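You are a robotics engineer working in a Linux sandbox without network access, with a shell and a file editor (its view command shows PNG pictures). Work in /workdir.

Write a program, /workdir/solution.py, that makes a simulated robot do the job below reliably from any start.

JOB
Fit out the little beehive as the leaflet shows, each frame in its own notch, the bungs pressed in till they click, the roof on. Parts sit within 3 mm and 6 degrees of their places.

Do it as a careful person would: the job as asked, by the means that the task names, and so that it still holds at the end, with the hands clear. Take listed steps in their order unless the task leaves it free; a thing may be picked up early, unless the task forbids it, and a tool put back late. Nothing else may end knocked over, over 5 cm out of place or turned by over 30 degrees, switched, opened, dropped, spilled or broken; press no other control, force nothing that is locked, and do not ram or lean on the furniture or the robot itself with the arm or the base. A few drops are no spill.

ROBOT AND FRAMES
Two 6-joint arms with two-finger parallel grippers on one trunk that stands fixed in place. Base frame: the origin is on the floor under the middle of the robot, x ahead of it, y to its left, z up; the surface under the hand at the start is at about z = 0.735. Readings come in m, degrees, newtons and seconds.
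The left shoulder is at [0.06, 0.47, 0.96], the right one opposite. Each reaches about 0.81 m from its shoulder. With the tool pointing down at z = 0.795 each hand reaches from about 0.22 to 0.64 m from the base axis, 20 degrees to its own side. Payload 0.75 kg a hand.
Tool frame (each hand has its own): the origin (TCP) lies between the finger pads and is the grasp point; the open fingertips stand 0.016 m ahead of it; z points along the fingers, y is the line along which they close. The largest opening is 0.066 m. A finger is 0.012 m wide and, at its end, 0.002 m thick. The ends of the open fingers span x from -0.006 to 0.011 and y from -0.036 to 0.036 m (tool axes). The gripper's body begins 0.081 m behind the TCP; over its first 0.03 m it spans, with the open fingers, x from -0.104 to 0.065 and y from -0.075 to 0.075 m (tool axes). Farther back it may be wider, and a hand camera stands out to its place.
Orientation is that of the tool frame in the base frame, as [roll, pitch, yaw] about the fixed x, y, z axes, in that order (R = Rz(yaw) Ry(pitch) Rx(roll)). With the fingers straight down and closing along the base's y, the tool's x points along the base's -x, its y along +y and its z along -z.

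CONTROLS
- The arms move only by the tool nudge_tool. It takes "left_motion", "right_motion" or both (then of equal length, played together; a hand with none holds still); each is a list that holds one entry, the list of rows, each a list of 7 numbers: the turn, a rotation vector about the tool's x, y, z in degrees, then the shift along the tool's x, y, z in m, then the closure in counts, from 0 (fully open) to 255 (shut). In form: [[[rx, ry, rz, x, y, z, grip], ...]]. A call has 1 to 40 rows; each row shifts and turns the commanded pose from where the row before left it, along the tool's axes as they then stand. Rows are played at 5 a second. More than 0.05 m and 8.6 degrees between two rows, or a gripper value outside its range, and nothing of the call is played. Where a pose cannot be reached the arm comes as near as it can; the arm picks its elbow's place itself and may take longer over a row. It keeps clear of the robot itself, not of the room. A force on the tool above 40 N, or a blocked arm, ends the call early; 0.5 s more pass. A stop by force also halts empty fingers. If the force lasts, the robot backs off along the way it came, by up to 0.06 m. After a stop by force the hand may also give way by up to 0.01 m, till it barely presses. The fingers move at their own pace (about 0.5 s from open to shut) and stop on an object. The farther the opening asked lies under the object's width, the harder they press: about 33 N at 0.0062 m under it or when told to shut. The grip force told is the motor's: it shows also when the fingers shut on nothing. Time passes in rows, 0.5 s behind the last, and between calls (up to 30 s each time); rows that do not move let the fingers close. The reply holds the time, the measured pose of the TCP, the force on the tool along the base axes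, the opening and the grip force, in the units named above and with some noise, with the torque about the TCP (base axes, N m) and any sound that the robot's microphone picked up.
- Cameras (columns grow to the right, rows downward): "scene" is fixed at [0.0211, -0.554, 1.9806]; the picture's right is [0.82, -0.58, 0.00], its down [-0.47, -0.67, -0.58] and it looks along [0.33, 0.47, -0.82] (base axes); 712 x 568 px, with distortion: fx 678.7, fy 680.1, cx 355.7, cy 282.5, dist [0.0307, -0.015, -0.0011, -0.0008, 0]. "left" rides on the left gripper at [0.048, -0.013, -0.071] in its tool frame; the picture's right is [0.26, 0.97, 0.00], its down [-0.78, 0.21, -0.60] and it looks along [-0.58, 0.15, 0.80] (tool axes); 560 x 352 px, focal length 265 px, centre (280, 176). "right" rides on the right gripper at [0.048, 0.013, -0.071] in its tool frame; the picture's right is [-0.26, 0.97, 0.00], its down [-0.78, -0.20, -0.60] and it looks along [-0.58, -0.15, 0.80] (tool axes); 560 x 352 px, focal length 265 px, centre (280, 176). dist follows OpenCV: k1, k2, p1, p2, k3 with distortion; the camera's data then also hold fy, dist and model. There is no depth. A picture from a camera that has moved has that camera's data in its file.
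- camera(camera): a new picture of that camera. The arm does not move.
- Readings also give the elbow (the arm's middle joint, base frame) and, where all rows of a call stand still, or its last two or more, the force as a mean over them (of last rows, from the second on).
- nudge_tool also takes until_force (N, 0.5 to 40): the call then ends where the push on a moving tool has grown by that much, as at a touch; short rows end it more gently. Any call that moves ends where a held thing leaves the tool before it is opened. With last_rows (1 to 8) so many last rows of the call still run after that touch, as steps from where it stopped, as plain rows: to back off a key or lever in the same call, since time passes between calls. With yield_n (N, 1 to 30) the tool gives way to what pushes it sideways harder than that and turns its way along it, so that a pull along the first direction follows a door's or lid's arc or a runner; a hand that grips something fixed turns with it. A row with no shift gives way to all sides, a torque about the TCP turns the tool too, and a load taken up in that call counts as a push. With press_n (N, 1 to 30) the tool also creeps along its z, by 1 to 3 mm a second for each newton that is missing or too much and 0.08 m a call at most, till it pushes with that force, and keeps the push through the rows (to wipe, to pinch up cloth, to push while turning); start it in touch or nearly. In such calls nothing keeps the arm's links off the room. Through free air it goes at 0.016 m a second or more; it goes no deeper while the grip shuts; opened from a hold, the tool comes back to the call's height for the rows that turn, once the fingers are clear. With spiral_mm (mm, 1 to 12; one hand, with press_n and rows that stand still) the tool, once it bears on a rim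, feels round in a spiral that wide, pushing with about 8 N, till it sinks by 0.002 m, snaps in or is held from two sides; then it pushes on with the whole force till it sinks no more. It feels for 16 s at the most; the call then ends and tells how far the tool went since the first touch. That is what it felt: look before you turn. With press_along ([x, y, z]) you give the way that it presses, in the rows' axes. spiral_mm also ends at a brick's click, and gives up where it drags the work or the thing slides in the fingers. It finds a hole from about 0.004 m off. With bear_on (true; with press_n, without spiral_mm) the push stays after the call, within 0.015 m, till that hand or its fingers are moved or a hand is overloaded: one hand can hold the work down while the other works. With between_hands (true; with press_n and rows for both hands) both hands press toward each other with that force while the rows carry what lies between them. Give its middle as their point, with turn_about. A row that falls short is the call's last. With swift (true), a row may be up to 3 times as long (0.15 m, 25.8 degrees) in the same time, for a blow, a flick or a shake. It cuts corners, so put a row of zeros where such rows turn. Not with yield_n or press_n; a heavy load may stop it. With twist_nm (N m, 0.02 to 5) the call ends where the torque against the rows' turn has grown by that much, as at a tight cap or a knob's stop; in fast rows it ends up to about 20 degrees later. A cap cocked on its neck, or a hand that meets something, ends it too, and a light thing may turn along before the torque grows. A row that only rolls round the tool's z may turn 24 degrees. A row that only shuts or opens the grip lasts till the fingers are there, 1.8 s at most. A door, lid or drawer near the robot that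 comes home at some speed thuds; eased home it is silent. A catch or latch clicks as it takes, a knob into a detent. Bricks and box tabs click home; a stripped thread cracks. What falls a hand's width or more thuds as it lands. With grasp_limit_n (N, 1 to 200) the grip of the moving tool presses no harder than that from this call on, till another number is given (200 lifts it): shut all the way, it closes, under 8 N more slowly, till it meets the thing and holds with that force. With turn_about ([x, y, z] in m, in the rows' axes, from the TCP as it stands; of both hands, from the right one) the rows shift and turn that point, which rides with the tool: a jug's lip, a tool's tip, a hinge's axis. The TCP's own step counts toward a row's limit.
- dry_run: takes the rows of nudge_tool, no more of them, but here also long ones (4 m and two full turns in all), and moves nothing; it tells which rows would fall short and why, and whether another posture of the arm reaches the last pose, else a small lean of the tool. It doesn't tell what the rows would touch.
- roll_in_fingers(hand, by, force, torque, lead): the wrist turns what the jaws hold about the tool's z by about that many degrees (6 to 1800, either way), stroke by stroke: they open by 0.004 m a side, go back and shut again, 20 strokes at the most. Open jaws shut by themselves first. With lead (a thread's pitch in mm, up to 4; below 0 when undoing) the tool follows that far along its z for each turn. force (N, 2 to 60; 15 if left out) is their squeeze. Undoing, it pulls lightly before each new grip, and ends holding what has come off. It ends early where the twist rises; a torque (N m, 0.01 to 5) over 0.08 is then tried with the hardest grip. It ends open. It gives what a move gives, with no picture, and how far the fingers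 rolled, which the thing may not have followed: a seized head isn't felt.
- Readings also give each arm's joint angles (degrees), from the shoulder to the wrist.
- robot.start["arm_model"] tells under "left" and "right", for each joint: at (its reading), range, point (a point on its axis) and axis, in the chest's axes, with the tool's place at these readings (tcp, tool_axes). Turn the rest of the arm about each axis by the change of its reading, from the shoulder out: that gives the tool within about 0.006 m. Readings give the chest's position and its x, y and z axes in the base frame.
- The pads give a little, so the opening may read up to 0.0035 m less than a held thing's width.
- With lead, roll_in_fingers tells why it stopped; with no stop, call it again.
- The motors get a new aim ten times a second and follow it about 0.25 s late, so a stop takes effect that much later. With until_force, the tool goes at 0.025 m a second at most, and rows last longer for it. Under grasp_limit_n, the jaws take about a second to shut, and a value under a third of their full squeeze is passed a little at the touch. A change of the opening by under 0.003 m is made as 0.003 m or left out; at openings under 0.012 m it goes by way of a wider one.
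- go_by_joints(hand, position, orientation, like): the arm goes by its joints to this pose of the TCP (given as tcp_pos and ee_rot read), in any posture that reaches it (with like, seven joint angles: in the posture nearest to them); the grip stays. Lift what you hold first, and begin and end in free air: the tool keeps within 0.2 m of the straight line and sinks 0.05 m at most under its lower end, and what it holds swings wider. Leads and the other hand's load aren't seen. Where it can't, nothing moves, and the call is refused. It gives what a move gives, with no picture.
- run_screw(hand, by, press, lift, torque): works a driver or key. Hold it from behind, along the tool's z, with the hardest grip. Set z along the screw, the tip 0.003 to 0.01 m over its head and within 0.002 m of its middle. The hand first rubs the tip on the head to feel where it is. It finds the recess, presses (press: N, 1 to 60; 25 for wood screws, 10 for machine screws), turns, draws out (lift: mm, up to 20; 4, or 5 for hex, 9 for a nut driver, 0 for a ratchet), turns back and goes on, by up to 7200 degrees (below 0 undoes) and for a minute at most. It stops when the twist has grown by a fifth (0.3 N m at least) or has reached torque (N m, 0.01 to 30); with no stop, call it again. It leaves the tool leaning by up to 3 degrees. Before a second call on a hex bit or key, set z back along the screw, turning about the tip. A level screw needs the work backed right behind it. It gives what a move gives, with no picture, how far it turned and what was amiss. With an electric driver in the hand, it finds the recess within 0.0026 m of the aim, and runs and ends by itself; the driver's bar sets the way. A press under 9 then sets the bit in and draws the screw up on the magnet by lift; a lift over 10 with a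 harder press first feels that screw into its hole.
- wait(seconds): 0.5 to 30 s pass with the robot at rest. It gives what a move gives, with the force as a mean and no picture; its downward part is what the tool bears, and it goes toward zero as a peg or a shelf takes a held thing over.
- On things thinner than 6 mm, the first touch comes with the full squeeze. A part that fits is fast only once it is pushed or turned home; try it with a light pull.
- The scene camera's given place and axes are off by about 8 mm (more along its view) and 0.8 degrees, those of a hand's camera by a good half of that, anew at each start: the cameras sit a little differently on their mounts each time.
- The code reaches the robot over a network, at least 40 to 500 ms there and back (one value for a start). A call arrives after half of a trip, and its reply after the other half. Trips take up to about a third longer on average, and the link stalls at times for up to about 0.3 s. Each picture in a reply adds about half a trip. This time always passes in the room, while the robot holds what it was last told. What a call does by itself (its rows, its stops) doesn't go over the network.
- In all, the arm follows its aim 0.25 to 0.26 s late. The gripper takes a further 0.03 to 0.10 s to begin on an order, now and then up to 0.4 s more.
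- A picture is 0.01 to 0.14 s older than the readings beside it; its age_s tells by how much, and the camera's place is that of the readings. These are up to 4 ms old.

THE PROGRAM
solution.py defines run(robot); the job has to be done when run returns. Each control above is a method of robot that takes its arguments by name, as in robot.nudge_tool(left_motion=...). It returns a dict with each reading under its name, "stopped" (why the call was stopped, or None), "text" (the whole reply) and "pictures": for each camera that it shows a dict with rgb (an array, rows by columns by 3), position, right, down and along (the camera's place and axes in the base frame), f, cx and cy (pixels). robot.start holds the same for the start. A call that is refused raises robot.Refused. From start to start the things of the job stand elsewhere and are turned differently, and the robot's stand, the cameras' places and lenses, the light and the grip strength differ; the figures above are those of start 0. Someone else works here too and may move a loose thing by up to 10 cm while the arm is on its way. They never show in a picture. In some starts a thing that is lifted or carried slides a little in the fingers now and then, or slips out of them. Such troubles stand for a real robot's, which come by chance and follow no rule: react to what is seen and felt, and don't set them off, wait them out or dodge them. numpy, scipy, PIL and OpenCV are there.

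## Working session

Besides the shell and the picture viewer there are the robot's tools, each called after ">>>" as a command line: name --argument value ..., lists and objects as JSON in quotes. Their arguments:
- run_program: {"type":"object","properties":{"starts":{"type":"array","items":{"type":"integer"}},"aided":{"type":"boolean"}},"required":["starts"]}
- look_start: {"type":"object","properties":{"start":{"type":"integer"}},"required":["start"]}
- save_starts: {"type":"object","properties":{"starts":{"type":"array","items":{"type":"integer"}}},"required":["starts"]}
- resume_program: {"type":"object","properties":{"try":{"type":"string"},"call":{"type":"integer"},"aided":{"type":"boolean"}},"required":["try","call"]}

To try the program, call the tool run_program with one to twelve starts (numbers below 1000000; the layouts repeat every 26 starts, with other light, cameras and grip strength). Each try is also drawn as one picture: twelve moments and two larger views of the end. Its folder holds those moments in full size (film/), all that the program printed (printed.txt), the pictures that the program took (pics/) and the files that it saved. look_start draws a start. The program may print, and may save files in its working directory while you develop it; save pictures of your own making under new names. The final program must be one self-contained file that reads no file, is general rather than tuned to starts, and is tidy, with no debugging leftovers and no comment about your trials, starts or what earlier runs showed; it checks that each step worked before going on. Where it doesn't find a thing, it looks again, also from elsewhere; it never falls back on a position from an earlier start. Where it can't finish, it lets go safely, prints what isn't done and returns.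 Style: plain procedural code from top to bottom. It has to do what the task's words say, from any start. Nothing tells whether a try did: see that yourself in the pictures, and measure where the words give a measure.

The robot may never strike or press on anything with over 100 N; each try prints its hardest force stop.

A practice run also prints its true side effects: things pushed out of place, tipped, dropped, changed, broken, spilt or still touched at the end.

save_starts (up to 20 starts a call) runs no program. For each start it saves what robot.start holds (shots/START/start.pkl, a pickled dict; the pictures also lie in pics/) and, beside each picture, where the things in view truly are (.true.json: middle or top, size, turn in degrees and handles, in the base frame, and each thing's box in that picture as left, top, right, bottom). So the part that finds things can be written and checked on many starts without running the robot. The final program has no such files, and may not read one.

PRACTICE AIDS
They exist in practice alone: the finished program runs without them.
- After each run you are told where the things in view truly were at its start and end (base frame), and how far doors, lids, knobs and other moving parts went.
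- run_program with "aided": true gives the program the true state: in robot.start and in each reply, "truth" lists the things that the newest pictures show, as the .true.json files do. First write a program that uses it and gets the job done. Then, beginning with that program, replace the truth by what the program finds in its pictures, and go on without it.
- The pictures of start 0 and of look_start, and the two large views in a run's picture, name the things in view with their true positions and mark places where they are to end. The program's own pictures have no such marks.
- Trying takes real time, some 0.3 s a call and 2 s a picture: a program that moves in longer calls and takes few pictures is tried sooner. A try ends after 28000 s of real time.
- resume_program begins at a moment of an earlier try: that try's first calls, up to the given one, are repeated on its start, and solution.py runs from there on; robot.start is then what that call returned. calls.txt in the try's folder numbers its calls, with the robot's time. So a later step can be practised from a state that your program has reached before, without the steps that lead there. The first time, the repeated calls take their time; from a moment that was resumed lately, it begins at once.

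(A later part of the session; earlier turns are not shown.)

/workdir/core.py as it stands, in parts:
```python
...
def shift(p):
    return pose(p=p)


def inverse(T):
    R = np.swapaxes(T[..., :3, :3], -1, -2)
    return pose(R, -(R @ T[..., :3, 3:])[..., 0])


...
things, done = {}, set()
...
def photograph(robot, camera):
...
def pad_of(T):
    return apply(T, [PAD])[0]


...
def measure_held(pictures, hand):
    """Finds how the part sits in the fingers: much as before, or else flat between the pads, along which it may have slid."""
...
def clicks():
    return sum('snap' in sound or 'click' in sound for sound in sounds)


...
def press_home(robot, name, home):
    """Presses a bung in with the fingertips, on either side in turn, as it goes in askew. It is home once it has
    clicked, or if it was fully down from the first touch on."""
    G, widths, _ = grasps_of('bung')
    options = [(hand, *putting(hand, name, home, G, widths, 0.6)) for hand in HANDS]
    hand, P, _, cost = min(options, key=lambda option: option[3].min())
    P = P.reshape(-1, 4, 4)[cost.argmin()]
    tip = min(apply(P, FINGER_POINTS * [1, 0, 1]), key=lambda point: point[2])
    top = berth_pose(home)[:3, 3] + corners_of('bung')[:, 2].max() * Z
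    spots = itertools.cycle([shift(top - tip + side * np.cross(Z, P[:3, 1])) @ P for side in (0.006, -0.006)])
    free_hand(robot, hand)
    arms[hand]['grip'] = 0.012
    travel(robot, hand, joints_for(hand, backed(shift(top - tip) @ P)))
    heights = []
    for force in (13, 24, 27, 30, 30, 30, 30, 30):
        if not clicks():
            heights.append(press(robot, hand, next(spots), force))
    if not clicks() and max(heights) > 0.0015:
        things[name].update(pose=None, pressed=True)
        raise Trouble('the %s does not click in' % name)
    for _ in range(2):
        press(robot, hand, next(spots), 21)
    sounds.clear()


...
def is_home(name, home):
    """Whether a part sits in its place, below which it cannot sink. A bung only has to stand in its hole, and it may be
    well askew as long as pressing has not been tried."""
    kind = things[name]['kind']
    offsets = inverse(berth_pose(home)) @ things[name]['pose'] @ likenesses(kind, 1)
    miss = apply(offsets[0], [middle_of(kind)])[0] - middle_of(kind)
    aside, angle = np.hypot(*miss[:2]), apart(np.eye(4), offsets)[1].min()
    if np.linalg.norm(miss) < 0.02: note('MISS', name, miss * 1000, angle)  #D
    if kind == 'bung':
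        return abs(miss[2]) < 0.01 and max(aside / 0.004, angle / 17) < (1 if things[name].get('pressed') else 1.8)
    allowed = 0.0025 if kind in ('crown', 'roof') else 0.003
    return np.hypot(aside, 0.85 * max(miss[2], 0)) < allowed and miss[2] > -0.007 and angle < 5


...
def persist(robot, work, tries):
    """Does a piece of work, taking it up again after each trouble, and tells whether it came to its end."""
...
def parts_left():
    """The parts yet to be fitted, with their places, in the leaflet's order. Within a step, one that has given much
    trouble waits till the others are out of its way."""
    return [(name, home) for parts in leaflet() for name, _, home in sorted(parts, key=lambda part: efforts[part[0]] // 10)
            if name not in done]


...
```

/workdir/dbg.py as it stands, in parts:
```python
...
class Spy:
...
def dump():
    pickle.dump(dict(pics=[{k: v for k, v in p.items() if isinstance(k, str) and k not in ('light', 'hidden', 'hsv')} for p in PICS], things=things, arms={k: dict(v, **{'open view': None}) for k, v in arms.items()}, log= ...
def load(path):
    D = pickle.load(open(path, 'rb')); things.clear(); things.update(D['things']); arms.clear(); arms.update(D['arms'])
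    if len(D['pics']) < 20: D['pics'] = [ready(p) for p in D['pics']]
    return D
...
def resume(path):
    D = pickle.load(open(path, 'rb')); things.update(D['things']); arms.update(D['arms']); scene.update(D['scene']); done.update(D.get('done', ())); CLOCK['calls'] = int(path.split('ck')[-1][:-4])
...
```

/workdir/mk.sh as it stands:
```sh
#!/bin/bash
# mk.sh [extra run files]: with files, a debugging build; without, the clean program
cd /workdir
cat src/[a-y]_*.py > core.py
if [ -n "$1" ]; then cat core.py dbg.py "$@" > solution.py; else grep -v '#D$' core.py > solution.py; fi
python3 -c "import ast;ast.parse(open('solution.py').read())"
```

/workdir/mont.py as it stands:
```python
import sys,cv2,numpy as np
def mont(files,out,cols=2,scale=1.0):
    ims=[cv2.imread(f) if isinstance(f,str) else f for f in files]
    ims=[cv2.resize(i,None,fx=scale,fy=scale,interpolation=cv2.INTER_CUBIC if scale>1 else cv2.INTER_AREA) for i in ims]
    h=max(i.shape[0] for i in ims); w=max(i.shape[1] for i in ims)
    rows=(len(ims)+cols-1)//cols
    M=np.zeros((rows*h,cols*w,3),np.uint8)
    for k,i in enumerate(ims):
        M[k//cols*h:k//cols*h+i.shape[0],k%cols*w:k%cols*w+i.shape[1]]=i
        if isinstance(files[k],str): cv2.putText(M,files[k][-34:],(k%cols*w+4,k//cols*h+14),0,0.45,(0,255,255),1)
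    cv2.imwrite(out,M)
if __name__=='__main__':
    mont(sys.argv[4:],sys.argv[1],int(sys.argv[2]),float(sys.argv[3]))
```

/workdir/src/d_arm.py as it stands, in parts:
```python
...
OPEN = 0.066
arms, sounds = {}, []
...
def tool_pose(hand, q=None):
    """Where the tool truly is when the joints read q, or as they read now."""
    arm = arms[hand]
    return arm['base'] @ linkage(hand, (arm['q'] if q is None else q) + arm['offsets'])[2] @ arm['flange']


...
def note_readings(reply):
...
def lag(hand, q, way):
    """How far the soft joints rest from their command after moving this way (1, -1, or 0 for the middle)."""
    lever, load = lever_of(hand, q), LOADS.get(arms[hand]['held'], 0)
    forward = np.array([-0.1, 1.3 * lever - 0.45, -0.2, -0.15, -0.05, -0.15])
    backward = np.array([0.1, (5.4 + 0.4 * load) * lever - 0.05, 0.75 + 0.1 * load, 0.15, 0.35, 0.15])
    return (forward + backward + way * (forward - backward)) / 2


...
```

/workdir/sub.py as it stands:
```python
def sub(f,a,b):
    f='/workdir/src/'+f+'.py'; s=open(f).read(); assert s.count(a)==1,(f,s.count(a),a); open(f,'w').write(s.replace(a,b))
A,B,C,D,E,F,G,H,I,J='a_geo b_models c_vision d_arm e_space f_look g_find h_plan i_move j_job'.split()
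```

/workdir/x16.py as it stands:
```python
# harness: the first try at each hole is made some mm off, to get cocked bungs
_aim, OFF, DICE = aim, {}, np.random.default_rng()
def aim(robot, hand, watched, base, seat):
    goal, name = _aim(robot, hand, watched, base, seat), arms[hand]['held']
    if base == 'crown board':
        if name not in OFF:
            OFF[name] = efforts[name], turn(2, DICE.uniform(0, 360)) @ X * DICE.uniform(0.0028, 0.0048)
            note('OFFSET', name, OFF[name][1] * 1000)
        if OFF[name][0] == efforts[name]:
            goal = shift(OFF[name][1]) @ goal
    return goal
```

```bash
cd /workdir; python t93.py 051; python ev.py 051 | cut -c1-260; grep -h OFFSET runs/051*/notes.txt
```

```text
051_start149 h 7.0 7.3 | held [-5.   1.5  8. ] t5 | free [ 1.  -1.5  6. ] t10 | own  [-1.2   1.85  2.35] 1.05 | presses 3
051_start149 h 6.2 6.6 | held [ 2.  -2.5  7. ] t1 | free [-1.   1.5  6. ] t10 | own  [-0.83 -2.03  1.94] 1.145 | presses 3
051_start154 h 6.8 7.0 | held [ 1.  -5.5  7. ] t4 | free [ 0.  -0.5  4. ] t28 | own  [ 1.42 -2.18  2.92] 33.27 | presses -2
051_start154 h 3.2 3.9 | held [1.  0.5 5. ] t2 | free [1.  0.5 5. ] t2 | own  [ 0.7  -0.26  4.75] 0.5332 | presses 3
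051_start154 h 5.5 5.7 | held [-1.   3.5  7. ] t2 | free [ 1.  -2.5  5. ] t13 | own  [ 0.6  -0.18  3.07] 0.3577 | presses 3
051_start155 h 6.3 6.6 | held [-4.  -3.5  7. ] t0 | free [-1.   0.5  5. ] t24 | own  [-0.88 -1.65  2.73] 29.06 | presses 2
051_start155 h 5.8 6.1 | held [-2.  -1.5  7. ] t1 | free [ 2.  -1.5  6. ] t7 | own  [ 1.14 -1.76  1.85] 1.177 | presses 3
051_start156 h 5.1 5.3 | held [-4.  -2.5  7. ] t1 | free [0.  0.5 5. ] t24 | own  [-2.06  1.64  4.38] 25.39 | presses 2
051_start156 h 6.1 6.2 | held [1.8 5.5 7. ] t1 | free [-0.2  1.5  4. ] t28 | own  [-0.01  2.63  3.34] 30.31 | presses 8
051_start157 h 5.8 5.9 | held [2.8 3.5 7. ] t1 | free [-1.2  0.5  5. ] t4 | own  [1.13 0.24 2.6 ] 0.9163 | presses 2
051_start157 h 5.6 6.1 | held [-4.   0.5  7. ] t0 | free [-10.   -4.5   7. ] t180 | own  [-7.69 -4.82  5.94] 179 | presses -2
051_start157 h 4.7 5.2 | held [-1.   0.5  6. ] t2 | free [-1.   0.5  6. ] t2 | own  [1.28 0.38 2.33] 0.3025 | presses 2
051_start158 h 5.3 5.5 | held [-0.2 -4.5  7. ] t1 | free [-0.2  1.5  5. ] t9 | own  [-1.91  2.86  3.28] 1.807 | presses 6
051_start158 h 7.8 8.0 | held [ 3.2 -3.5  7. ] t3 | free [-3.  -0.5  4. ] t12 | own  [-0.63 -0.75  0.41] 0.7337 | presses 3
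== runs/051_start149 [945 1806s] CH
  attempts entranc:0 landing:0 frame5:0 frame4:0 frame3:0 frame2:0 frame1:0 queenex:0 feeder:0 crownbo:0 firstbu:0 secondb:0 secondb:0 roof:0 roof:0 | presses 10
   [475 1019s] HIVE MOVED [-0.9  0.8  0.   0.   0.  -0.4]
   [675 1372s] HIVE MOVED [ 1.6  0.2  0.   0.   0.  -0.2]
   [800 1574s] HIVE MOVED [-1.3  0.   0.   0.   0.  -0.2]
  own  entranc 0.5/0 landing 1.4/0 frame5 1.7/1 frame4 0.5/1 frame3 0.3/0 frame2 0.6/1 frame1 2.8/1 queenex 0.5/1 feeder 0.7/1 crownbo 0.7/0 roof 1.6/0
  true entranc0 1.8/0/0 landing0 1.1/0/0 honey f1 0.2/0/0 foundat1 1.5/0/0 brood f0 1.4/0/0 foundat0 1.0/0/-1 honey f0 1.4/0/0 queen e0 1.1/0/0 frame f0 0.1/0/0 crown b0 1.0/0/-1 feed ho1 1.9/0/0 feed ho0 0.5/0/0 hive ro0 1.7/0/-1
== runs/051_start154 [1024 2030s] C
  attempts entranc:2 landing:0 frame5:0 frame4:2 frame3:0 frame2:1 frame1:0 queenex:0 feeder:0 crownbo:0 firstbu:0 firstbu:0 secondb:0 roof:0 | presses 10
   [324 727s] STOP stopped in row 5 (left hand): the held thing left the tool; the commanded pose is now the measured one []
   [324 727s] TROUBLE the left arm was stopped while lifting
   [526 1047s] HIVE MOVED [ 0.2  1.4  0.   0.   0.  -0.2]
   [677 1326s] STOP stopped in row 7 (left hand): the held thing left the tool; the commanded pose is now the measured one []
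   [677 1326s] TROUBLE the left arm was stopped on its way
   [695 1365s] STOP stopped in row 5 (left hand): the held thing left the tool; the commanded pose is now the measured one []
   [695 1365s] TROUBLE the left arm was stopped on its way
  own  entranc 0.3/0 landing 1.0/1 frame5 1.7/1 frame4 1.2/1 frame3 1.2/0 frame2 0.5/1 frame1 2.4/0 queenex 1.1/0 feeder 0.9/1 crownbo 0.9/0 roof 0.6/1
  true entranc0 0.6/0/0 landing0 1.1/0/1 honey f1 1.5/0/0 foundat1 0.9/0/0 brood f0 0.9/0/0 foundat0 0.2/0/0 honey f0 0.9/0/0 queen e0 0.2/0/0 frame f0 1.0/0/0 crown b0 0.2/0/0 feed ho0 1.0/0/0 feed ho1 0.5/0/0 hive ro0 1.3/0/0
== runs/051_start155 [946 1727s] CH
  attempts entranc:0 landing:0 frame5:0 frame4:0 frame3:0 frame2:0 frame1:0 queenex:1 feeder:0 crownbo:0 firstbu:0 firstbu:0 secondb:0 roof:0 | presses 9
   [401 810s] STOP stopped in row 4 (left hand): the held thing left the tool; the commanded pose is now the measured one []
   [401 810s] TROUBLE the left arm was stopped on its way
   [406 821s] spot frame 1 2  NOT FOUND
   [628 1155s] STOP stopped in row 5 (left hand): the held thing left the tool; the commanded pose is now the measured one []
   [628 1155s] TROUBLE the left arm was stopped while lifting
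   [670 1252s] TROUBLE the first bung is no longer there
   [734 1366s] HIVE MOVED [0.8 0.2 0.  0.  0.  0.2]
  own  entranc 0.6/1 landing 0.6/1 frame5 0.7/1 frame4 0.4/1 frame3 0.4/0 frame2 0.8/0 frame1 2.5/2 queenex 0.7/0 feeder 1.0/1 crownbo 1.7/0 roof 1.9/1
  true entranc0 1.1/0/1 landing0 0.4/0/1 honey f1 1.0/0/0 foundat1 0.9/0/0 brood f0 0.9/0/0 foundat0 0.9/0/0 honey f0 0.9/0/0 queen e0 1.4/0/0 frame f0 2.1/0/0 crown b0 0.2/0/1 feed ho0 1.2/0/0 feed ho1 1.0/0/0 hive ro0 1.3/0/1
== runs/051_start156 [1081 1849s] C
  attempts entranc:0 entranc:1 landing:0 landing:0 frame5:0 frame4:0 frame3:0 frame2:0 frame1:0 queenex:0 feeder:0 crownbo:0 firstbu:0 firstbu:0 secondb:0 roof:0 roof:0 | presses 14
   [598 1065s] HIVE MOVED [ 0.8 -0.6  0.   0.   0.   0.3]
   [756 1338s] HIVE MOVED [2.2 0.5 0.  0.  0.  0.3]
   [850 1503s] HIVE MOVED [-2.3  0.3  0.   0.   0.  -0.1]
   [915 1602s] STOP stopped in row 1 (left hand): the force on the tool passed its limit at 40 N (the readings are from after the sto
   [947 1633s] STOP stopped in row 1 (left hand): the force on the tool passed its limit at 40 N (the readings are from after the sto
  own  entranc 0.5/1 landing 1.3/1 frame5 0.4/0 frame4 1.5/1 frame3 0.8/0 frame2 2.0/1 frame1 1.7/1 queenex 1.2/0 feeder 0.9/0 crownbo 0.7/0 roof 2.2/0
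  true entranc0 1.1/0/0 landing0 0.4/0/1 honey f1 1.0/0/0 foundat1 0.2/0/0 brood f0 0.2/0/0 foundat0 1.1/0/0 honey f0 1.0/0/0 queen e0 0.2/0/0 frame f0 0.1/0/0 crown b0 1.0/0/0 feed ho0 1.5/0/0 feed ho1 1.0/0/0 hive ro0 1.3/0/0
== runs/051_start157 [1132 2201s] C
  attempts entranc:0 entranc:1 landing:0 frame5:0 frame5:0 frame4:2 frame3:0 frame2:0 frame1:0 queenex:0 feeder:0 crownbo:0 firstbu:0 firstbu:0 secondb:0 secondb:0 secondb:0 roof:0 | presses 8
   [398 824s] HIVE MOVED [ 1.2 -0.1  0.   0.   0.  -0.3]
   [762 1425s] HIVE MOVED [ 1.  -0.1  0.   0.   0.  -0.2]
   [825 1561s] HIVE MOVED [-1.2 -0.   0.   0.   0.  -0.2]
   [921 1736s] spot second bung 2  NOT FOUND
   [987 1908s] TROUBLE the second bung is no longer there
  own  entranc 0.8/1 landing 1.6/1 frame5 1.2/0 frame4 1.7/1 frame3 1.8/1 frame2 1.5/1 frame1 0.6/0 queenex 0.9/0 feeder 1.1/1 crownbo 1.2/0 roof 1.3/1
  true entranc0 0.9/0/0 landing0 1.6/0/0 honey f1 1.7/0/0 foundat1 1.1/0/0 brood f0 0.7/0/0 foundat0 1.0/0/1 honey f0 0.6/0/0 queen e0 0.5/0/0 frame f0 1.6/0/0 crown b0 0.5/0/1 feed ho0 1.3/0/0 feed ho1 1.0/0/0 hive ro0 1.4/0/1
== runs/051_start158 [921 1875s] CH
  attempts entranc:0 landing:0 frame5:0 frame4:0 frame3:0 frame2:0 frame1:0 queenex:0 feeder:0 crownbo:0 firstbu:0 secondb:0 roof:0 | presses 13
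   [654 1419s] HIVE MOVED [ 1.2 -0.   0.   0.   0.  -0.6]
   [715 1513s] STOP stopped in row 1 (left hand): the force on the tool passed its limit at 40 N (the readings are from after the sto
   [804 1670s] HIVE MOVED [-1.7  0.8  0.   0.   0.   0.6]
  own  entranc 1.0/1 landing 1.1/0 frame5 2.9/1 frame4 1.0/1 frame3 1.6/1 frame2 1.9/1 frame1 1.7/0 queenex 0.8/0 feeder 0.9/0 crownbo 0.8/0 roof 1.7/1
  true entranc0 0.9/0/0 landing0 0.5/0/1 honey f1 0.8/0/0 foundat1 1.1/0/0 brood f0 0.7/0/1 foundat0 0.6/0/1 honey f0 0.9/0/0 queen e0 1.2/0/0 frame f0 1.6/0/0 crown b0 1.2/0/1 feed ho0 2.3/1/0[-2.3 -0.   0. ] feed ho1 0.9/0/0 hive ro0 1.6/0/1
[658 1344s] OFFSET first bung [-4.34  0.77  0.  ]
[785 1546s] OFFSET second bung [ 2.82 -0.92  0.  ]
[749 1512s] OFFSET first bung [ 0.41 -4.54  0.  ]
[894 1810s] OFFSET second bung [-2.68  2.16  0.  ]
[719 1343s] OFFSET first bung [-2.75 -1.04  0.  ]
[815 1516s] OFFSET second bung [-3.16 -2.35  0.  ]
[740 1310s] OFFSET first bung [-3.47 -1.96  0.  ]
[835 1477s] OFFSET second bung [0.2  3.62 0.  ]
[808 1535s] OFFSET first bung [1.44 3.96 0.  ]
[899 1689s] OFFSET second bung [-3.4 -1.2  0. ]
[638 1387s] OFFSET first bung [-0.02 -4.24  0.  ]
[789 1641s] OFFSET second bung [ 3.33 -2.82  0.  ]
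```

```bash
cd /workdir; grep -E "\] press|STOP|OFFSET" runs/051_start156/notes.txt | cut -c1-120; echo; grep -E "\] press|STOP|OFFSET" runs/051_start158/notes.txt | cut -c1-120; ls runs/051_start149/*.pkl; grep -n -E "CHECKPOINT|seated|confirm crown" runs/051_start149/notes.txt | tail -12 | cut -c1-130
```

```text
[740 1310s] OFFSET first bung [-3.47 -1.96  0.  ]
[772 1388s] press 13 [ 8.8 -5.4 14.8] None height 2.9
[787 1402s] press 24 [ 4.4 -3.  26.1] snap height 3.7
[803 1416s] press 21 [ 7.7 -6.8 24.6] None height 0.5
[817 1429s] press 21 [12.6 -5.9 22.3] None height -0.6
[835 1477s] OFFSET second bung [0.2  3.62 0.  ]
[871 1559s] press 13 [  8.5 -13.7  16.8] None height 1.2
[885 1572s] press 24 [ 7.7  1.8 29.7] None height 4.1
[899 1586s] press 27 [ 19.3 -13.   27.9] None height 4.0
[915 1602s] STOP stopped in row 1 (left hand): the force on the tool passed its limit at 40 N (the readings are from aft
[915 1602s] press 30 [-1.5  2.1  4.5] None height 3.5
[930 1617s] press 30 [ 17.3 -13.1  25.8] None height 3.3
[947 1633s] STOP stopped in row 1 (left hand): the force on the tool passed its limit at 40 N (the readings are from aft
[947 1633s] press 30 [-2.4  2.7  5.7] None height 2.9
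[965 1650s] press 30 [ 16.7 -16.8  25.4] None height 2.8
[976 1661s] press 30 [12.8 -4.6 13.6] snap height 0.2
[991 1675s] press 21 [ 7.5 -6.2 21.1] None height 0.6
[1006 1689s] press 21 [15.5 -9.3 21.2] None height -1.0

[638 1387s] OFFSET first bung [-0.02 -4.24  0.  ]
[667 1452s] press 13 [ 14.5 -11.4  17.9] None height 1.8
[682 1471s] press 24 [ 1.9 -6.6 25. ] None height 2.6
[696 1489s] press 27 [ 20.4 -16.1  26.3] None height 1.7
[715 1513s] STOP stopped in row 1 (left hand): the force on the tool passed its limit at 40 N (the readings are from aft
[715 1513s] press 30 [-5.8  4.6  3.2] None height 1.3
[730 1532s] press 30 [ 19.4 -16.8  24.7] None height 0.6
[738 1543s] press 30 [ 4.1 -6.   9.4] snap height 0.7
[753 1562s] press 21 [ 13.3 -11.7  22.5] None height 0.5
[768 1581s] press 21 [ 11.5 -12.9  25.5] None height 0.6
[789 1641s] OFFSET second bung [ 3.33 -2.82  0.  ]
[817 1700s] press 13 [ 7.1  4.9 18.2] None height 4.1
[831 1718s] press 24 [13.4  5.8 25.4] None height 1.6
[844 1735s] press 27 [13.1  9.4 18.6] snap height 1.8
[859 1754s] press 21 [18.4 11.3 25.4] None height -0.0
[872 1771s] press 21 [15.8 11.5 21.8] None height -0.2
runs/051_start149/ck110.pkl
runs/051_start149/ck146.pkl
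runs/051_start149/ck210.pkl
runs/051_start149/ck277.pkl
runs/051_start149/ck340.pkl
runs/051_start149/ck407.pkl
runs/051_start149/ck475.pkl
runs/051_start149/ck540.pkl
runs/051_start149/ck602.pkl
runs/051_start149/ck639.pkl
runs/051_start149/ck70.pkl
runs/051_start149/ck740.pkl
runs/051_start149/ck867.pkl
runs/051_start149/ck945.pkl
runs/051_start149/log.pkl
285:[606 1215s] confirm crown board score 0.85 n 666 strain 0.4 at [436.8 279.4 743.8   0.    0.2 133.4]
301:[634 1274s] seated crown board drop 0 attempt 0
303:[639 1293s] confirm crown board score 0.83 n 739 strain 0.0 at [574.8   7.1 857.5  -0.    0.2 179.9]
306:[639 1293s] CHECKPOINT
323:[669 1353s] seated first bung drop 0.004 attempt 0
339:[740 1458s] CHECKPOINT
350:[764 1493s] seated second bung drop 0 attempt 0
367:[794 1554s] seated second bung drop 0.004 attempt 0
383:[867 1648s] CHECKPOINT
395:[892 1701s] seated roof drop 0 attempt 0
420:[938 1780s] seated roof drop 0.0018 attempt 0
425:[945 1806s] CHECKPOINT
```

```bash
cd /workdir; python - <<'EOF'
from sub import *
sub(I,'''It is home once it has
    clicked, or if it was fully down from the first touch on."""''','''It is home once it has
    clicked, or if after an earlier pressing it is fully down from the first touch on."""''')
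sub(I,"    if not clicks() and max(heights) > 0.0015:","    if not clicks() and (max(heights) > 0.0015 or not things[name].get('pressed')):")
sub(J,"else 1.8)","else 1.7)")
EOF
cat > x17.py <<'EOF'
def run(robot):
    robot = Spy(robot)
    try:
        resume('/workdir/runs/051_start149/ck740.pkl')
        note_readings(robot.wait(seconds=.5))
        for hand, arm in arms.items():
            arm['command'] = arm['q'] - lag(hand, arm['q'], 0)
        arms['right']['grip'] = OPEN
        arms['left'].update(grip=0, held='second bung')
        T = inverse(tool_pose('left')) @ shift(pad_of(tool_pose('left')) - 0.015 * Z)
        things['second bung'].update({'in tool': T, 'grasp': inverse(T), 'width': 0.028, 'on hive': False})
        measure_held([photograph(robot, 'left')], 'left')
        persist(robot, fit_out, 60)
        persist(robot, withdraw, 3)
        print([name for name, _ in parts_left()])
    finally: dump()
EOF
./mk.sh x17.py
```

```text
(no output)
```

>>> resume_program --try "049_start149" --call 844 --aided true

```text
start 149: the program ran to its end; ended at 2060 s after 189 calls; force stops 0; side effects: none; picture: runs/052_start149/film.png
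truly, at the start (base frame, m): mating hive box middle [0.526, 0.015, 0.802], turned -90.0 degrees; honey frame middle [0.633, 0.358, 0.785], turned -90.0 degrees; foundation frame middle [0.633, 0.202, 0.785], turned -90.0 degrees; brood frame middle [0.633, 0.41, 0.785], turned -90.0 degrees; foundation frame middle [0.633, 0.254, 0.785], turned -90.0 degrees; honey frame middle [0.633, 0.306, 0.785], turned -90.0 degrees; queen excluder middle [0.455, -0.17, 0.787], turned -90.0 degrees; frame feeder middle [0.455, -0.235, 0.786], turned -90.0 degrees; landing board middle [0.421, -0.33, 0.754], turned 165.0 degrees; entrance block middle [0.292, -0.131, 0.757], turned -61.0 degrees; crown board middle [0.418, 0.289, 0.759], turned 43.0 degrees; hive roof middle [0.646, -0.366, 0.773], turned -77.0 degrees; feed hole bung middle [0.496, -0.315, 0.755], turned -179.0 degrees; feed hole bung middle [0.333, -0.376, 0.746], turned 136.0 degrees
truly, at the end (base frame, m): mating hive box middle [0.525, 0.016, 0.802], turned -90.0 degrees; landing board middle [0.45, 0.016, 0.766], turned -90.0 degrees; entrance block middle [0.482, 0.017, 0.788], turned 90.0 degrees; hive roof middle [0.555, 0.016, 0.884], turned -90.0 degrees
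Trying again: the crown board is not seen where it was.
[]
```

```bash
cd /workdir; python ev.py 052 | cut -c1-220; grep -E "PLAN|LAY|spot|confirm|MISS|seated|snap|TROUBLE" runs/052_start149/notes.txt | cut -c1-150
```

```text
== runs/052_start149 [928 2051s] CH
  attempts secondb:0 roof:0 roof:0 | presses 4
   [746 1685s] TROUBLE the crown board is not seen where it was
   [800 1815s] HIVE MOVED [-1.2  0.   0.   0.   0.   0.3]
  own  crownbo 0.7/0 roof 1.0/0
  true landing0 1.0/0/0 entranc0 1.1/0/0 crown b0 1.0/0/0 feed ho1 1.2/0/0 honey f0 1.4/0/0 feed ho0 0.5/0/0 hive ro0 1.3/0/0
[746 1685s] TROUBLE the crown board is not seen where it was
[748 1690s] LAY ASIDE second bung [428.5 219.  768.3 176.5 -27.2  99.2]
[764 1741s] confirm crown board score 0.69 n 555 strain 0.9 at [ 575.7    7.6  856.7    0.1    0.2 -179.9]
[764 1741s] MISS crown board [-0.55  0.37 -0.08] 0.3565
[764 1741s] MISS crown board [-0.55  0.37 -0.08] 0.3565
[767 1756s] confirm second bung score 0.63 n 76 strain 1.0 at [429.8 225.4 744.3   0.2  -0.4  79.9]
[767 1756s] PLAN second bung left 2.723 (1, 0) [ 436.   232.4  767.3  179.5  -34.7 -129.8] True
[794 1796s] seated second bung drop 0.004 attempt 0
[800 1815s] confirm second bung score 0.83 n 80 strain 0.9 at [575.2  77.5 863.7   1.    0.3 120.4]
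[800 1815s] MISS second bung [-1.39 -0.45  3.46] 1.162
[800 1815s] MISS second bung [-1.39 -0.45  3.46] 1.162
[823 1842s] press 24 [-3.2  3.2 15.8] snap height 4.5
[855 1889s] confirm roof score 0.63 n 562 strain 1.0 at [ 668.6 -374.9  743.8    0.     0.2   13.9]
[855 1889s] PLAN roof right 8.21 (1, 0) [ 666.9 -367.2  800.8  179.8  -25.   -76. ] False
[877 1927s] seated roof drop 0 attempt 0
[883 1951s] confirm roof score 0.68 n 667 strain 0.7 at [ 309.7 -229.7  734.7    0.1    0.3   -0.3]
[883 1951s] PLAN roof right 3.762 (1, 0) [ 309.8 -247.5  786.9 -179.4  -55.1   89.2] True
[921 2021s] seated roof drop 0.0018 attempt 0
[928 2051s] confirm roof score 0.61 n 567 strain 0.1 at [575.1   7.7 854.7  -0.    0.1   0. ]
[928 2051s] MISS roof [0.24 0.45 0.86] 0.1858
[928 2051s] MISS roof [0.24 0.45 0.86] 0.1858
```

View /workdir/runs/052_start149/film.png

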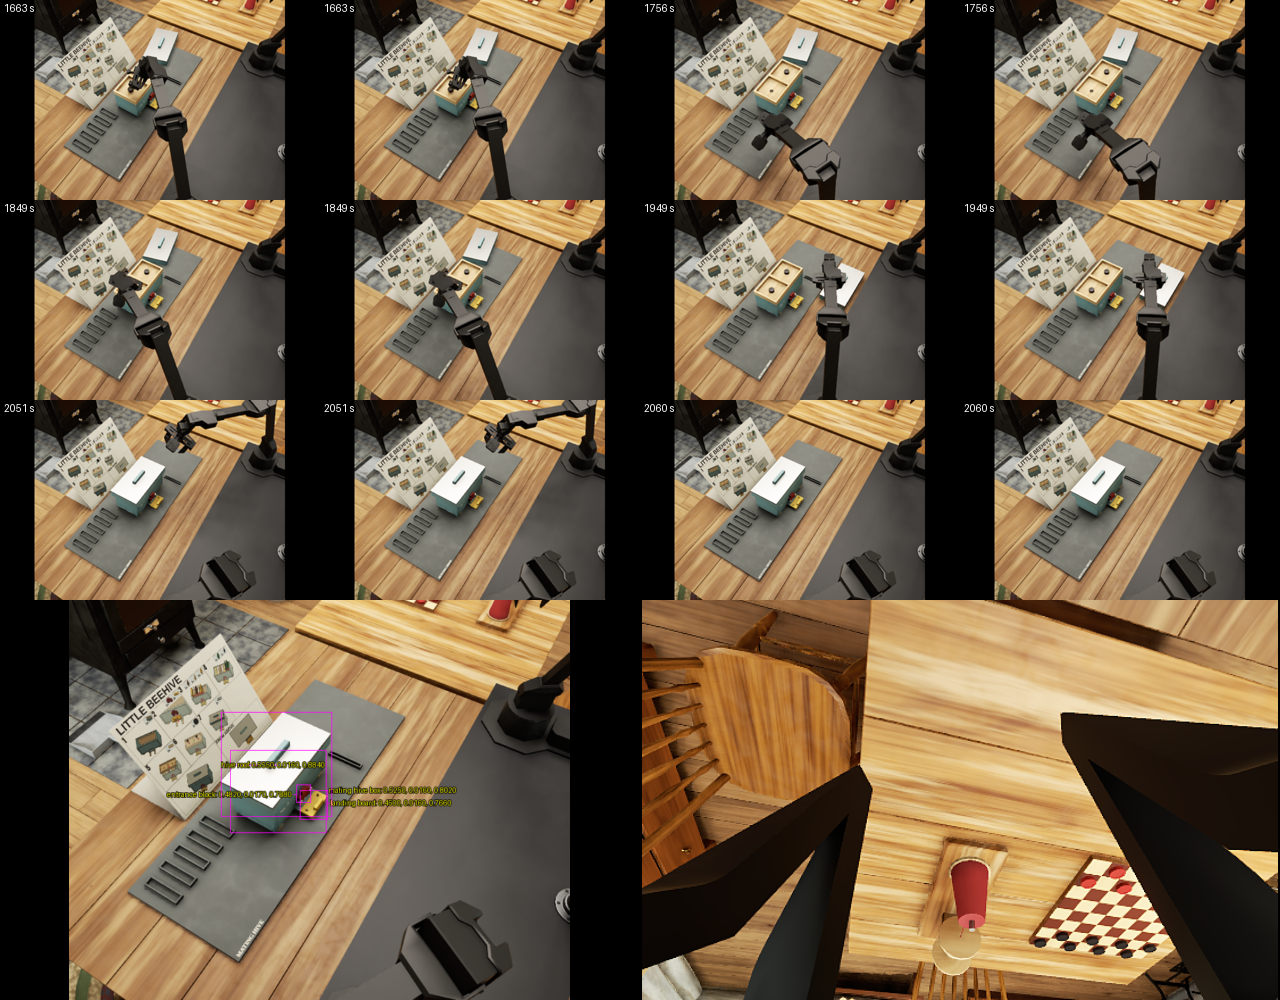

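```bash
cd /workdir; python - <<'EOF'
import pickle,cv2
from mont import mont
P=pickle.load(open('runs/052_start149/log.pkl','rb'))['pics']
for p in P[:5]:
    print(p['call'],p['camera'],[(t['name'][:9],t['centre'],t['tilt'],t['yaw']) for t in p['truth'] if t['name'] in('crown board','feed hole bung','mating hive box')])
mont([p['rgb'][...,::-1].copy() for p in P[:3]],'v/m.png',3,0.9)
EOF
head -12 runs/052_start149/notes.txt | cut -c1-170
```

```text
742 left [('mating hi', [0.525, 0.016, 0.802], 0, -90.0), ('crown boa', [0.554, 0.016, 0.884], 5, 90.0), ('feed hole', [0.556, 0.087, 0.896], 13, -76.0)]
745 left [('mating hi', [0.525, 0.016, 0.802], 0, -90.0), ('crown boa', [0.555, 0.015, 0.885], 6, 90.0), ('feed hole', [0.557, 0.086, 0.898], 13, -76.0)]
746 right [('mating hi', [0.525, 0.016, 0.802], 0, -90.0), ('crown boa', [0.555, 0.015, 0.885], 6, 90.0), ('feed hole', [0.557, 0.086, 0.898], 13, -76.0), ('feed hole', [0.554, -0.055, 0.877], 6, -135.0)]
764 right [('mating hi', [0.525, 0.016, 0.802], 0, -90.0), ('crown boa', [0.554, 0.017, 0.872], 0, 90.0), ('feed hole', [0.411, 0.233, 0.755], 0, 3.0), ('feed hole', [0.554, -0.053, 0.871], 0, -135.0)]
767 left [('mating hi', [0.525, 0.016, 0.802], 0, -90.0), ('crown boa', [0.554, 0.017, 0.872], 0, 90.0), ('feed hole', [0.411, 0.233, 0.755], 0, 3.0), ('feed hole', [0.554, -0.053, 0.871], 0, -135.0)]
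[742 1674s] held second bung 1 score 0.59 n 77 [ 0.2 -0.1  0.2  0.  -0.   0. ] width 26.4 
[743 1675s] watch 82 [ 643.8 -143.9 1001.6 -152.    45.2  -18.7]
[746 1685s] base score 0.25 n 684 strain 1.5 [ 1.4 -0.6  0.6 -0.1 -0.1  0.2]
[746 1685s] hive 2 score 0.86 n 59 [-0.1  0.3  0.1  0.  -0.   0.4]
[746 1685s] base score 0.25 n 684 strain 1.5 [ 1.4 -0.6  0.6 -0.1 -0.1  0.2]
[746 1685s] hive 2 score 0.79 n 67 [-0.1  0.3  0.1  0.  -0.   0.4]
[746 1685s] base score 0.21 n 506 strain 0.4 [ 0.4 -0.6 -0.  -0.  -0.   0.1]
[746 1685s] hive 2 score 0.00 n 0 [0. 0. 0. 0. 0. 0.]
[746 1685s] base score 0.21 n 506 strain 0.4 [ 0.4 -0.6 -0.  -0.  -0.   0.1]
[746 1685s] hive 2 score 0.00 n 0 [0. 0. 0. 0. 0. 0.]
[746 1685s] TROUBLE the crown board is not seen where it was
[748 1690s] LAY ASIDE second bung [428.5 219.  768.3 176.5 -27.2  99.2]
```

View /workdir/v/m.png

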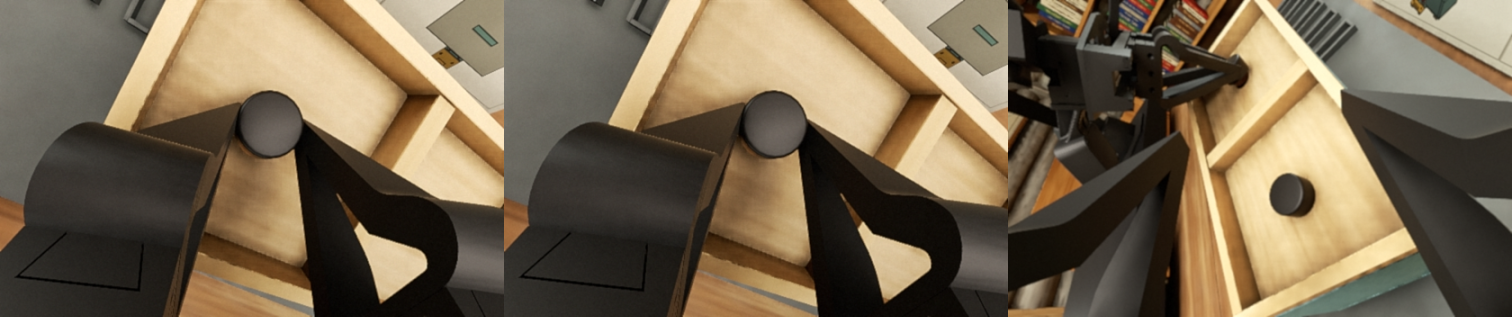

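```bash
cd /workdir; cat > x18.py <<'EOF'
def run(robot):
    robot = Spy(robot)
    try:
        resume('/workdir/runs/051_start149/ck740.pkl')
        note_readings(robot.wait(seconds=.5))
        for hand, arm in arms.items():
            arm.update(command=arm['q'] - lag(hand, arm['q'], 0), grip=OPEN)
        things['second bung'].update(pose=None, last=shift([0.455, 0.195, 0.744]))
        persist(robot, fit_out, 60)
        persist(robot, withdraw, 3)
        print([name for name, _ in parts_left()])
    finally: dump()
EOF
./mk.sh x18.py
```

```text
(no output)
```

>>> resume_program --try "049_start149" --call 1264 --aided true

```text
start 149: the program ran to its end; ended at 3395 s after 276 calls; force stops 0; side effects: none; picture: runs/053_start149/film.png
truly, at the start (base frame, m): mating hive box middle [0.526, 0.015, 0.802], turned -90.0 degrees; honey frame middle [0.633, 0.358, 0.785], turned -90.0 degrees; foundation frame middle [0.633, 0.202, 0.785], turned -90.0 degrees; brood frame middle [0.633, 0.41, 0.785], turned -90.0 degrees; foundation frame middle [0.633, 0.254, 0.785], turned -90.0 degrees; honey frame middle [0.633, 0.306, 0.785], turned -90.0 degrees; queen excluder middle [0.455, -0.17, 0.787], turned -90.0 degrees; frame feeder middle [0.455, -0.235, 0.786], turned -90.0 degrees; landing board middle [0.421, -0.33, 0.754], turned 165.0 degrees; entrance block middle [0.292, -0.131, 0.757], turned -61.0 degrees; crown board middle [0.418, 0.289, 0.759], turned 43.0 degrees; hive roof middle [0.646, -0.366, 0.773], turned -77.0 degrees; feed hole bung middle [0.496, -0.315, 0.755], turned -179.0 degrees; feed hole bung middle [0.333, -0.376, 0.746], turned 136.0 degrees
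truly, at the end (base frame, m): mating hive box middle [0.526, 0.016, 0.802], turned -90.0 degrees; landing board middle [0.45, 0.016, 0.766], turned -90.0 degrees; entrance block middle [0.482, 0.016, 0.788], turned 90.0 degrees; hive roof middle [0.554, 0.015, 0.884], turned -90.0 degrees
Trying again: the crown board is not seen where it was.
[]
```

```bash
cd /workdir; python ev.py 053 | cut -c1-220; grep -E "PLAN|LAY|spot|confirm crown|MISS crown|seated|snap|TROUBLE" runs/053_start149/notes.txt | cut -c1-150
```

```text
== runs/053_start149 [1014 3384s] C
  attempts crownbo:0 secondb:0 roof:0 roof:0 | presses 5
   [749 2803s] spot second bung 2  NOT FOUND
   [774 2893s] HIVE MOVED [-1.1  0.1  0.   0.   0.   0.2]
   [774 2893s] TROUBLE the crown board is not seen where it was
  own  crownbo 0.7/0 roof 0.8/1
  true foundat0 1.0/0/0 landing0 0.4/0/0 entranc0 0.6/0/0 crown b0 1.1/0/0 feed ho1 1.5/0/0 honey f0 1.0/0/0 frame f0 0.1/0/0 feed ho0 0.5/0/0 hive ro0 1.8/0/0
[749 2803s] spot second bung 2  NOT FOUND
[757 2842s] spot second bung 4 ODD score 0.73 n 245 strain 3.7 at [454.7 193.7 743.5   3.1  -2.6  -0.7]
[757 2842s] PLAN second bung left 2.709 (1, 0) [ 458.7  201.4  767.3 -179.   -36.1 -120.2] True
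[774 2893s] TROUBLE the crown board is not seen where it was
[776 2898s] LAY ASIDE second bung [ 440.5  198.2  768.  -179.9  -38.7 -136.6]
[792 2942s] confirm crown board score 0.24 n 711 strain 6.7 at [ 575.7    8.2  859.4   -1.6    0.1 -179.4]
[797 2964s] spot crown board 2  score 0.80 n 1266 strain 0.2 at [575.4  18.1 861.1   0.9  -2.    2.9]
[797 2964s] MISS crown board [-0.22 10.57  4.25] 3.578
[800 2985s] confirm crown board score 0.77 n 635 strain 0.2 at [ 575.2   18.2  860.7   -0.8    2.1 -177. ]
[800 2985s] MISS crown board [-0.4  10.61  3.87] 3.706
[800 2985s] PLAN crown board left 2.761 (1, 0) [ 563.6   17.2  885.5 -178.9  -47.1    2.2] True
[827 3036s] seated crown board drop 0 attempt 0
[833 3062s] confirm crown board score 0.71 n 663 strain 0.1 at [575.8   7.  856.8   0.1   0.  179.7]
[833 3062s] MISS crown board [ 0.64 -0.25 -0.01] 0.3792
[833 3062s] MISS crown board [ 0.64 -0.25 -0.01] 0.3792
[837 3080s] PLAN second bung left 2.752 (1, 0) [ 438.9  198.7  766.3 -178.4  -39.7 -121.8] True
[865 3122s] seated second bung drop 0.004 attempt 0
[909 3204s] press 27 [ 8.5 -6.7 14.8] snap height 2.3
[941 3249s] PLAN roof right 8.225 (1, 0) [ 667.6 -367.3  800.9  179.8  -25.   -76. ] False
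[963 3288s] seated roof drop 0 attempt 0
[967 3295s] PLAN roof right 3.74 (1, 0) [ 309.5 -258.8  787.3  179.7  -54.7   90.6] True
[1008 3363s] seated roof drop 0.0018 attempt 0
```

```bash
cd /workdir; ./mk.sh; cp -r src v/src_bak12; cp solution.py v/solution_054.py; wc -l solution.py; grep -n -E "#D|note\(|checkpoint|pickle|open\(|truth" solution.py; python -m pyflakes solution.py 2>&1 | head; python - <<'EOF'
import ast,builtins
src=open('solution.py').read(); t=ast.parse(src); g={}; exec(src,g)
import symtable
def walk(s):
    for x in s.get_symbols():
        if x.is_global() and x.is_referenced() and x.get_name() not in g and not hasattr(builtins,x.get_name()): print('undefined',x.get_name(),s.get_name())
    for c in s.get_children(): walk(c)
walk(symtable.symtable(src,'s','exec'))
names=[n.id for n in ast.walk(t) if isinstance(n,ast.Name) and isinstance(n.ctx,ast.Load)]
print('unused',[f.name for f in t.body if isinstance(f,ast.FunctionDef) and f.name not in names])
EOF
diff v/solution_048.py solution.py | grep -c '^[<>]'; tail -42 solution.py
```

```text
1919 solution.py
python3.13: No module named pyflakes
undefined y top
undefined kind top
undefined solids top
undefined tilt top
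unused ['run']
118
def withdraw(robot):
    """Lays aside what a hand still holds and takes both hands clear."""
    if holder():
        recover(robot)
    if holder():
        lay_aside(robot, holder())
    for hand in HANDS:
        park(robot, hand)


def parts_left():
    """The parts yet to be fitted, with their places, in the leaflet's order. Within a step, one that has given much
    trouble waits till the others are out of its way."""
    return [(name, home) for parts in leaflet() for name, _, home in sorted(parts, key=lambda part: efforts[part[0]] // 10)
            if name not in done]


def fit_out(robot):
    """Fits one part after the other. Much trouble with one casts doubt on the crown board, which lies loose; the bungs
    that are in go along with it."""
    while parts_left():
        for name, kind, home in sum(leaflet(), []):
            if kind == 'bung' and name in done:
                things[name]['pose'] = berth_pose(home) if home['base'] in done else None
        name, home = parts_left()[0]
        efforts[name] += 1
        if efforts[name] > 30:
            return
        if efforts[name] % 10 == 0 or (holder() and arms[holder()]['held'] != name):
            done.discard('crown board')
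            withdraw(robot)
        elif advance(robot, name, home):
            done.add(name)


def run(robot):
    start_arms(robot)
    if persist(robot, get_ready, 3):
        persist(robot, fit_out, 60)
    persist(robot, withdraw, 3)
    left = [name for name, _ in parts_left()]
    print('Not done: %s.' % ', '.join(left) if left else 'The hive is fitted out.')
```

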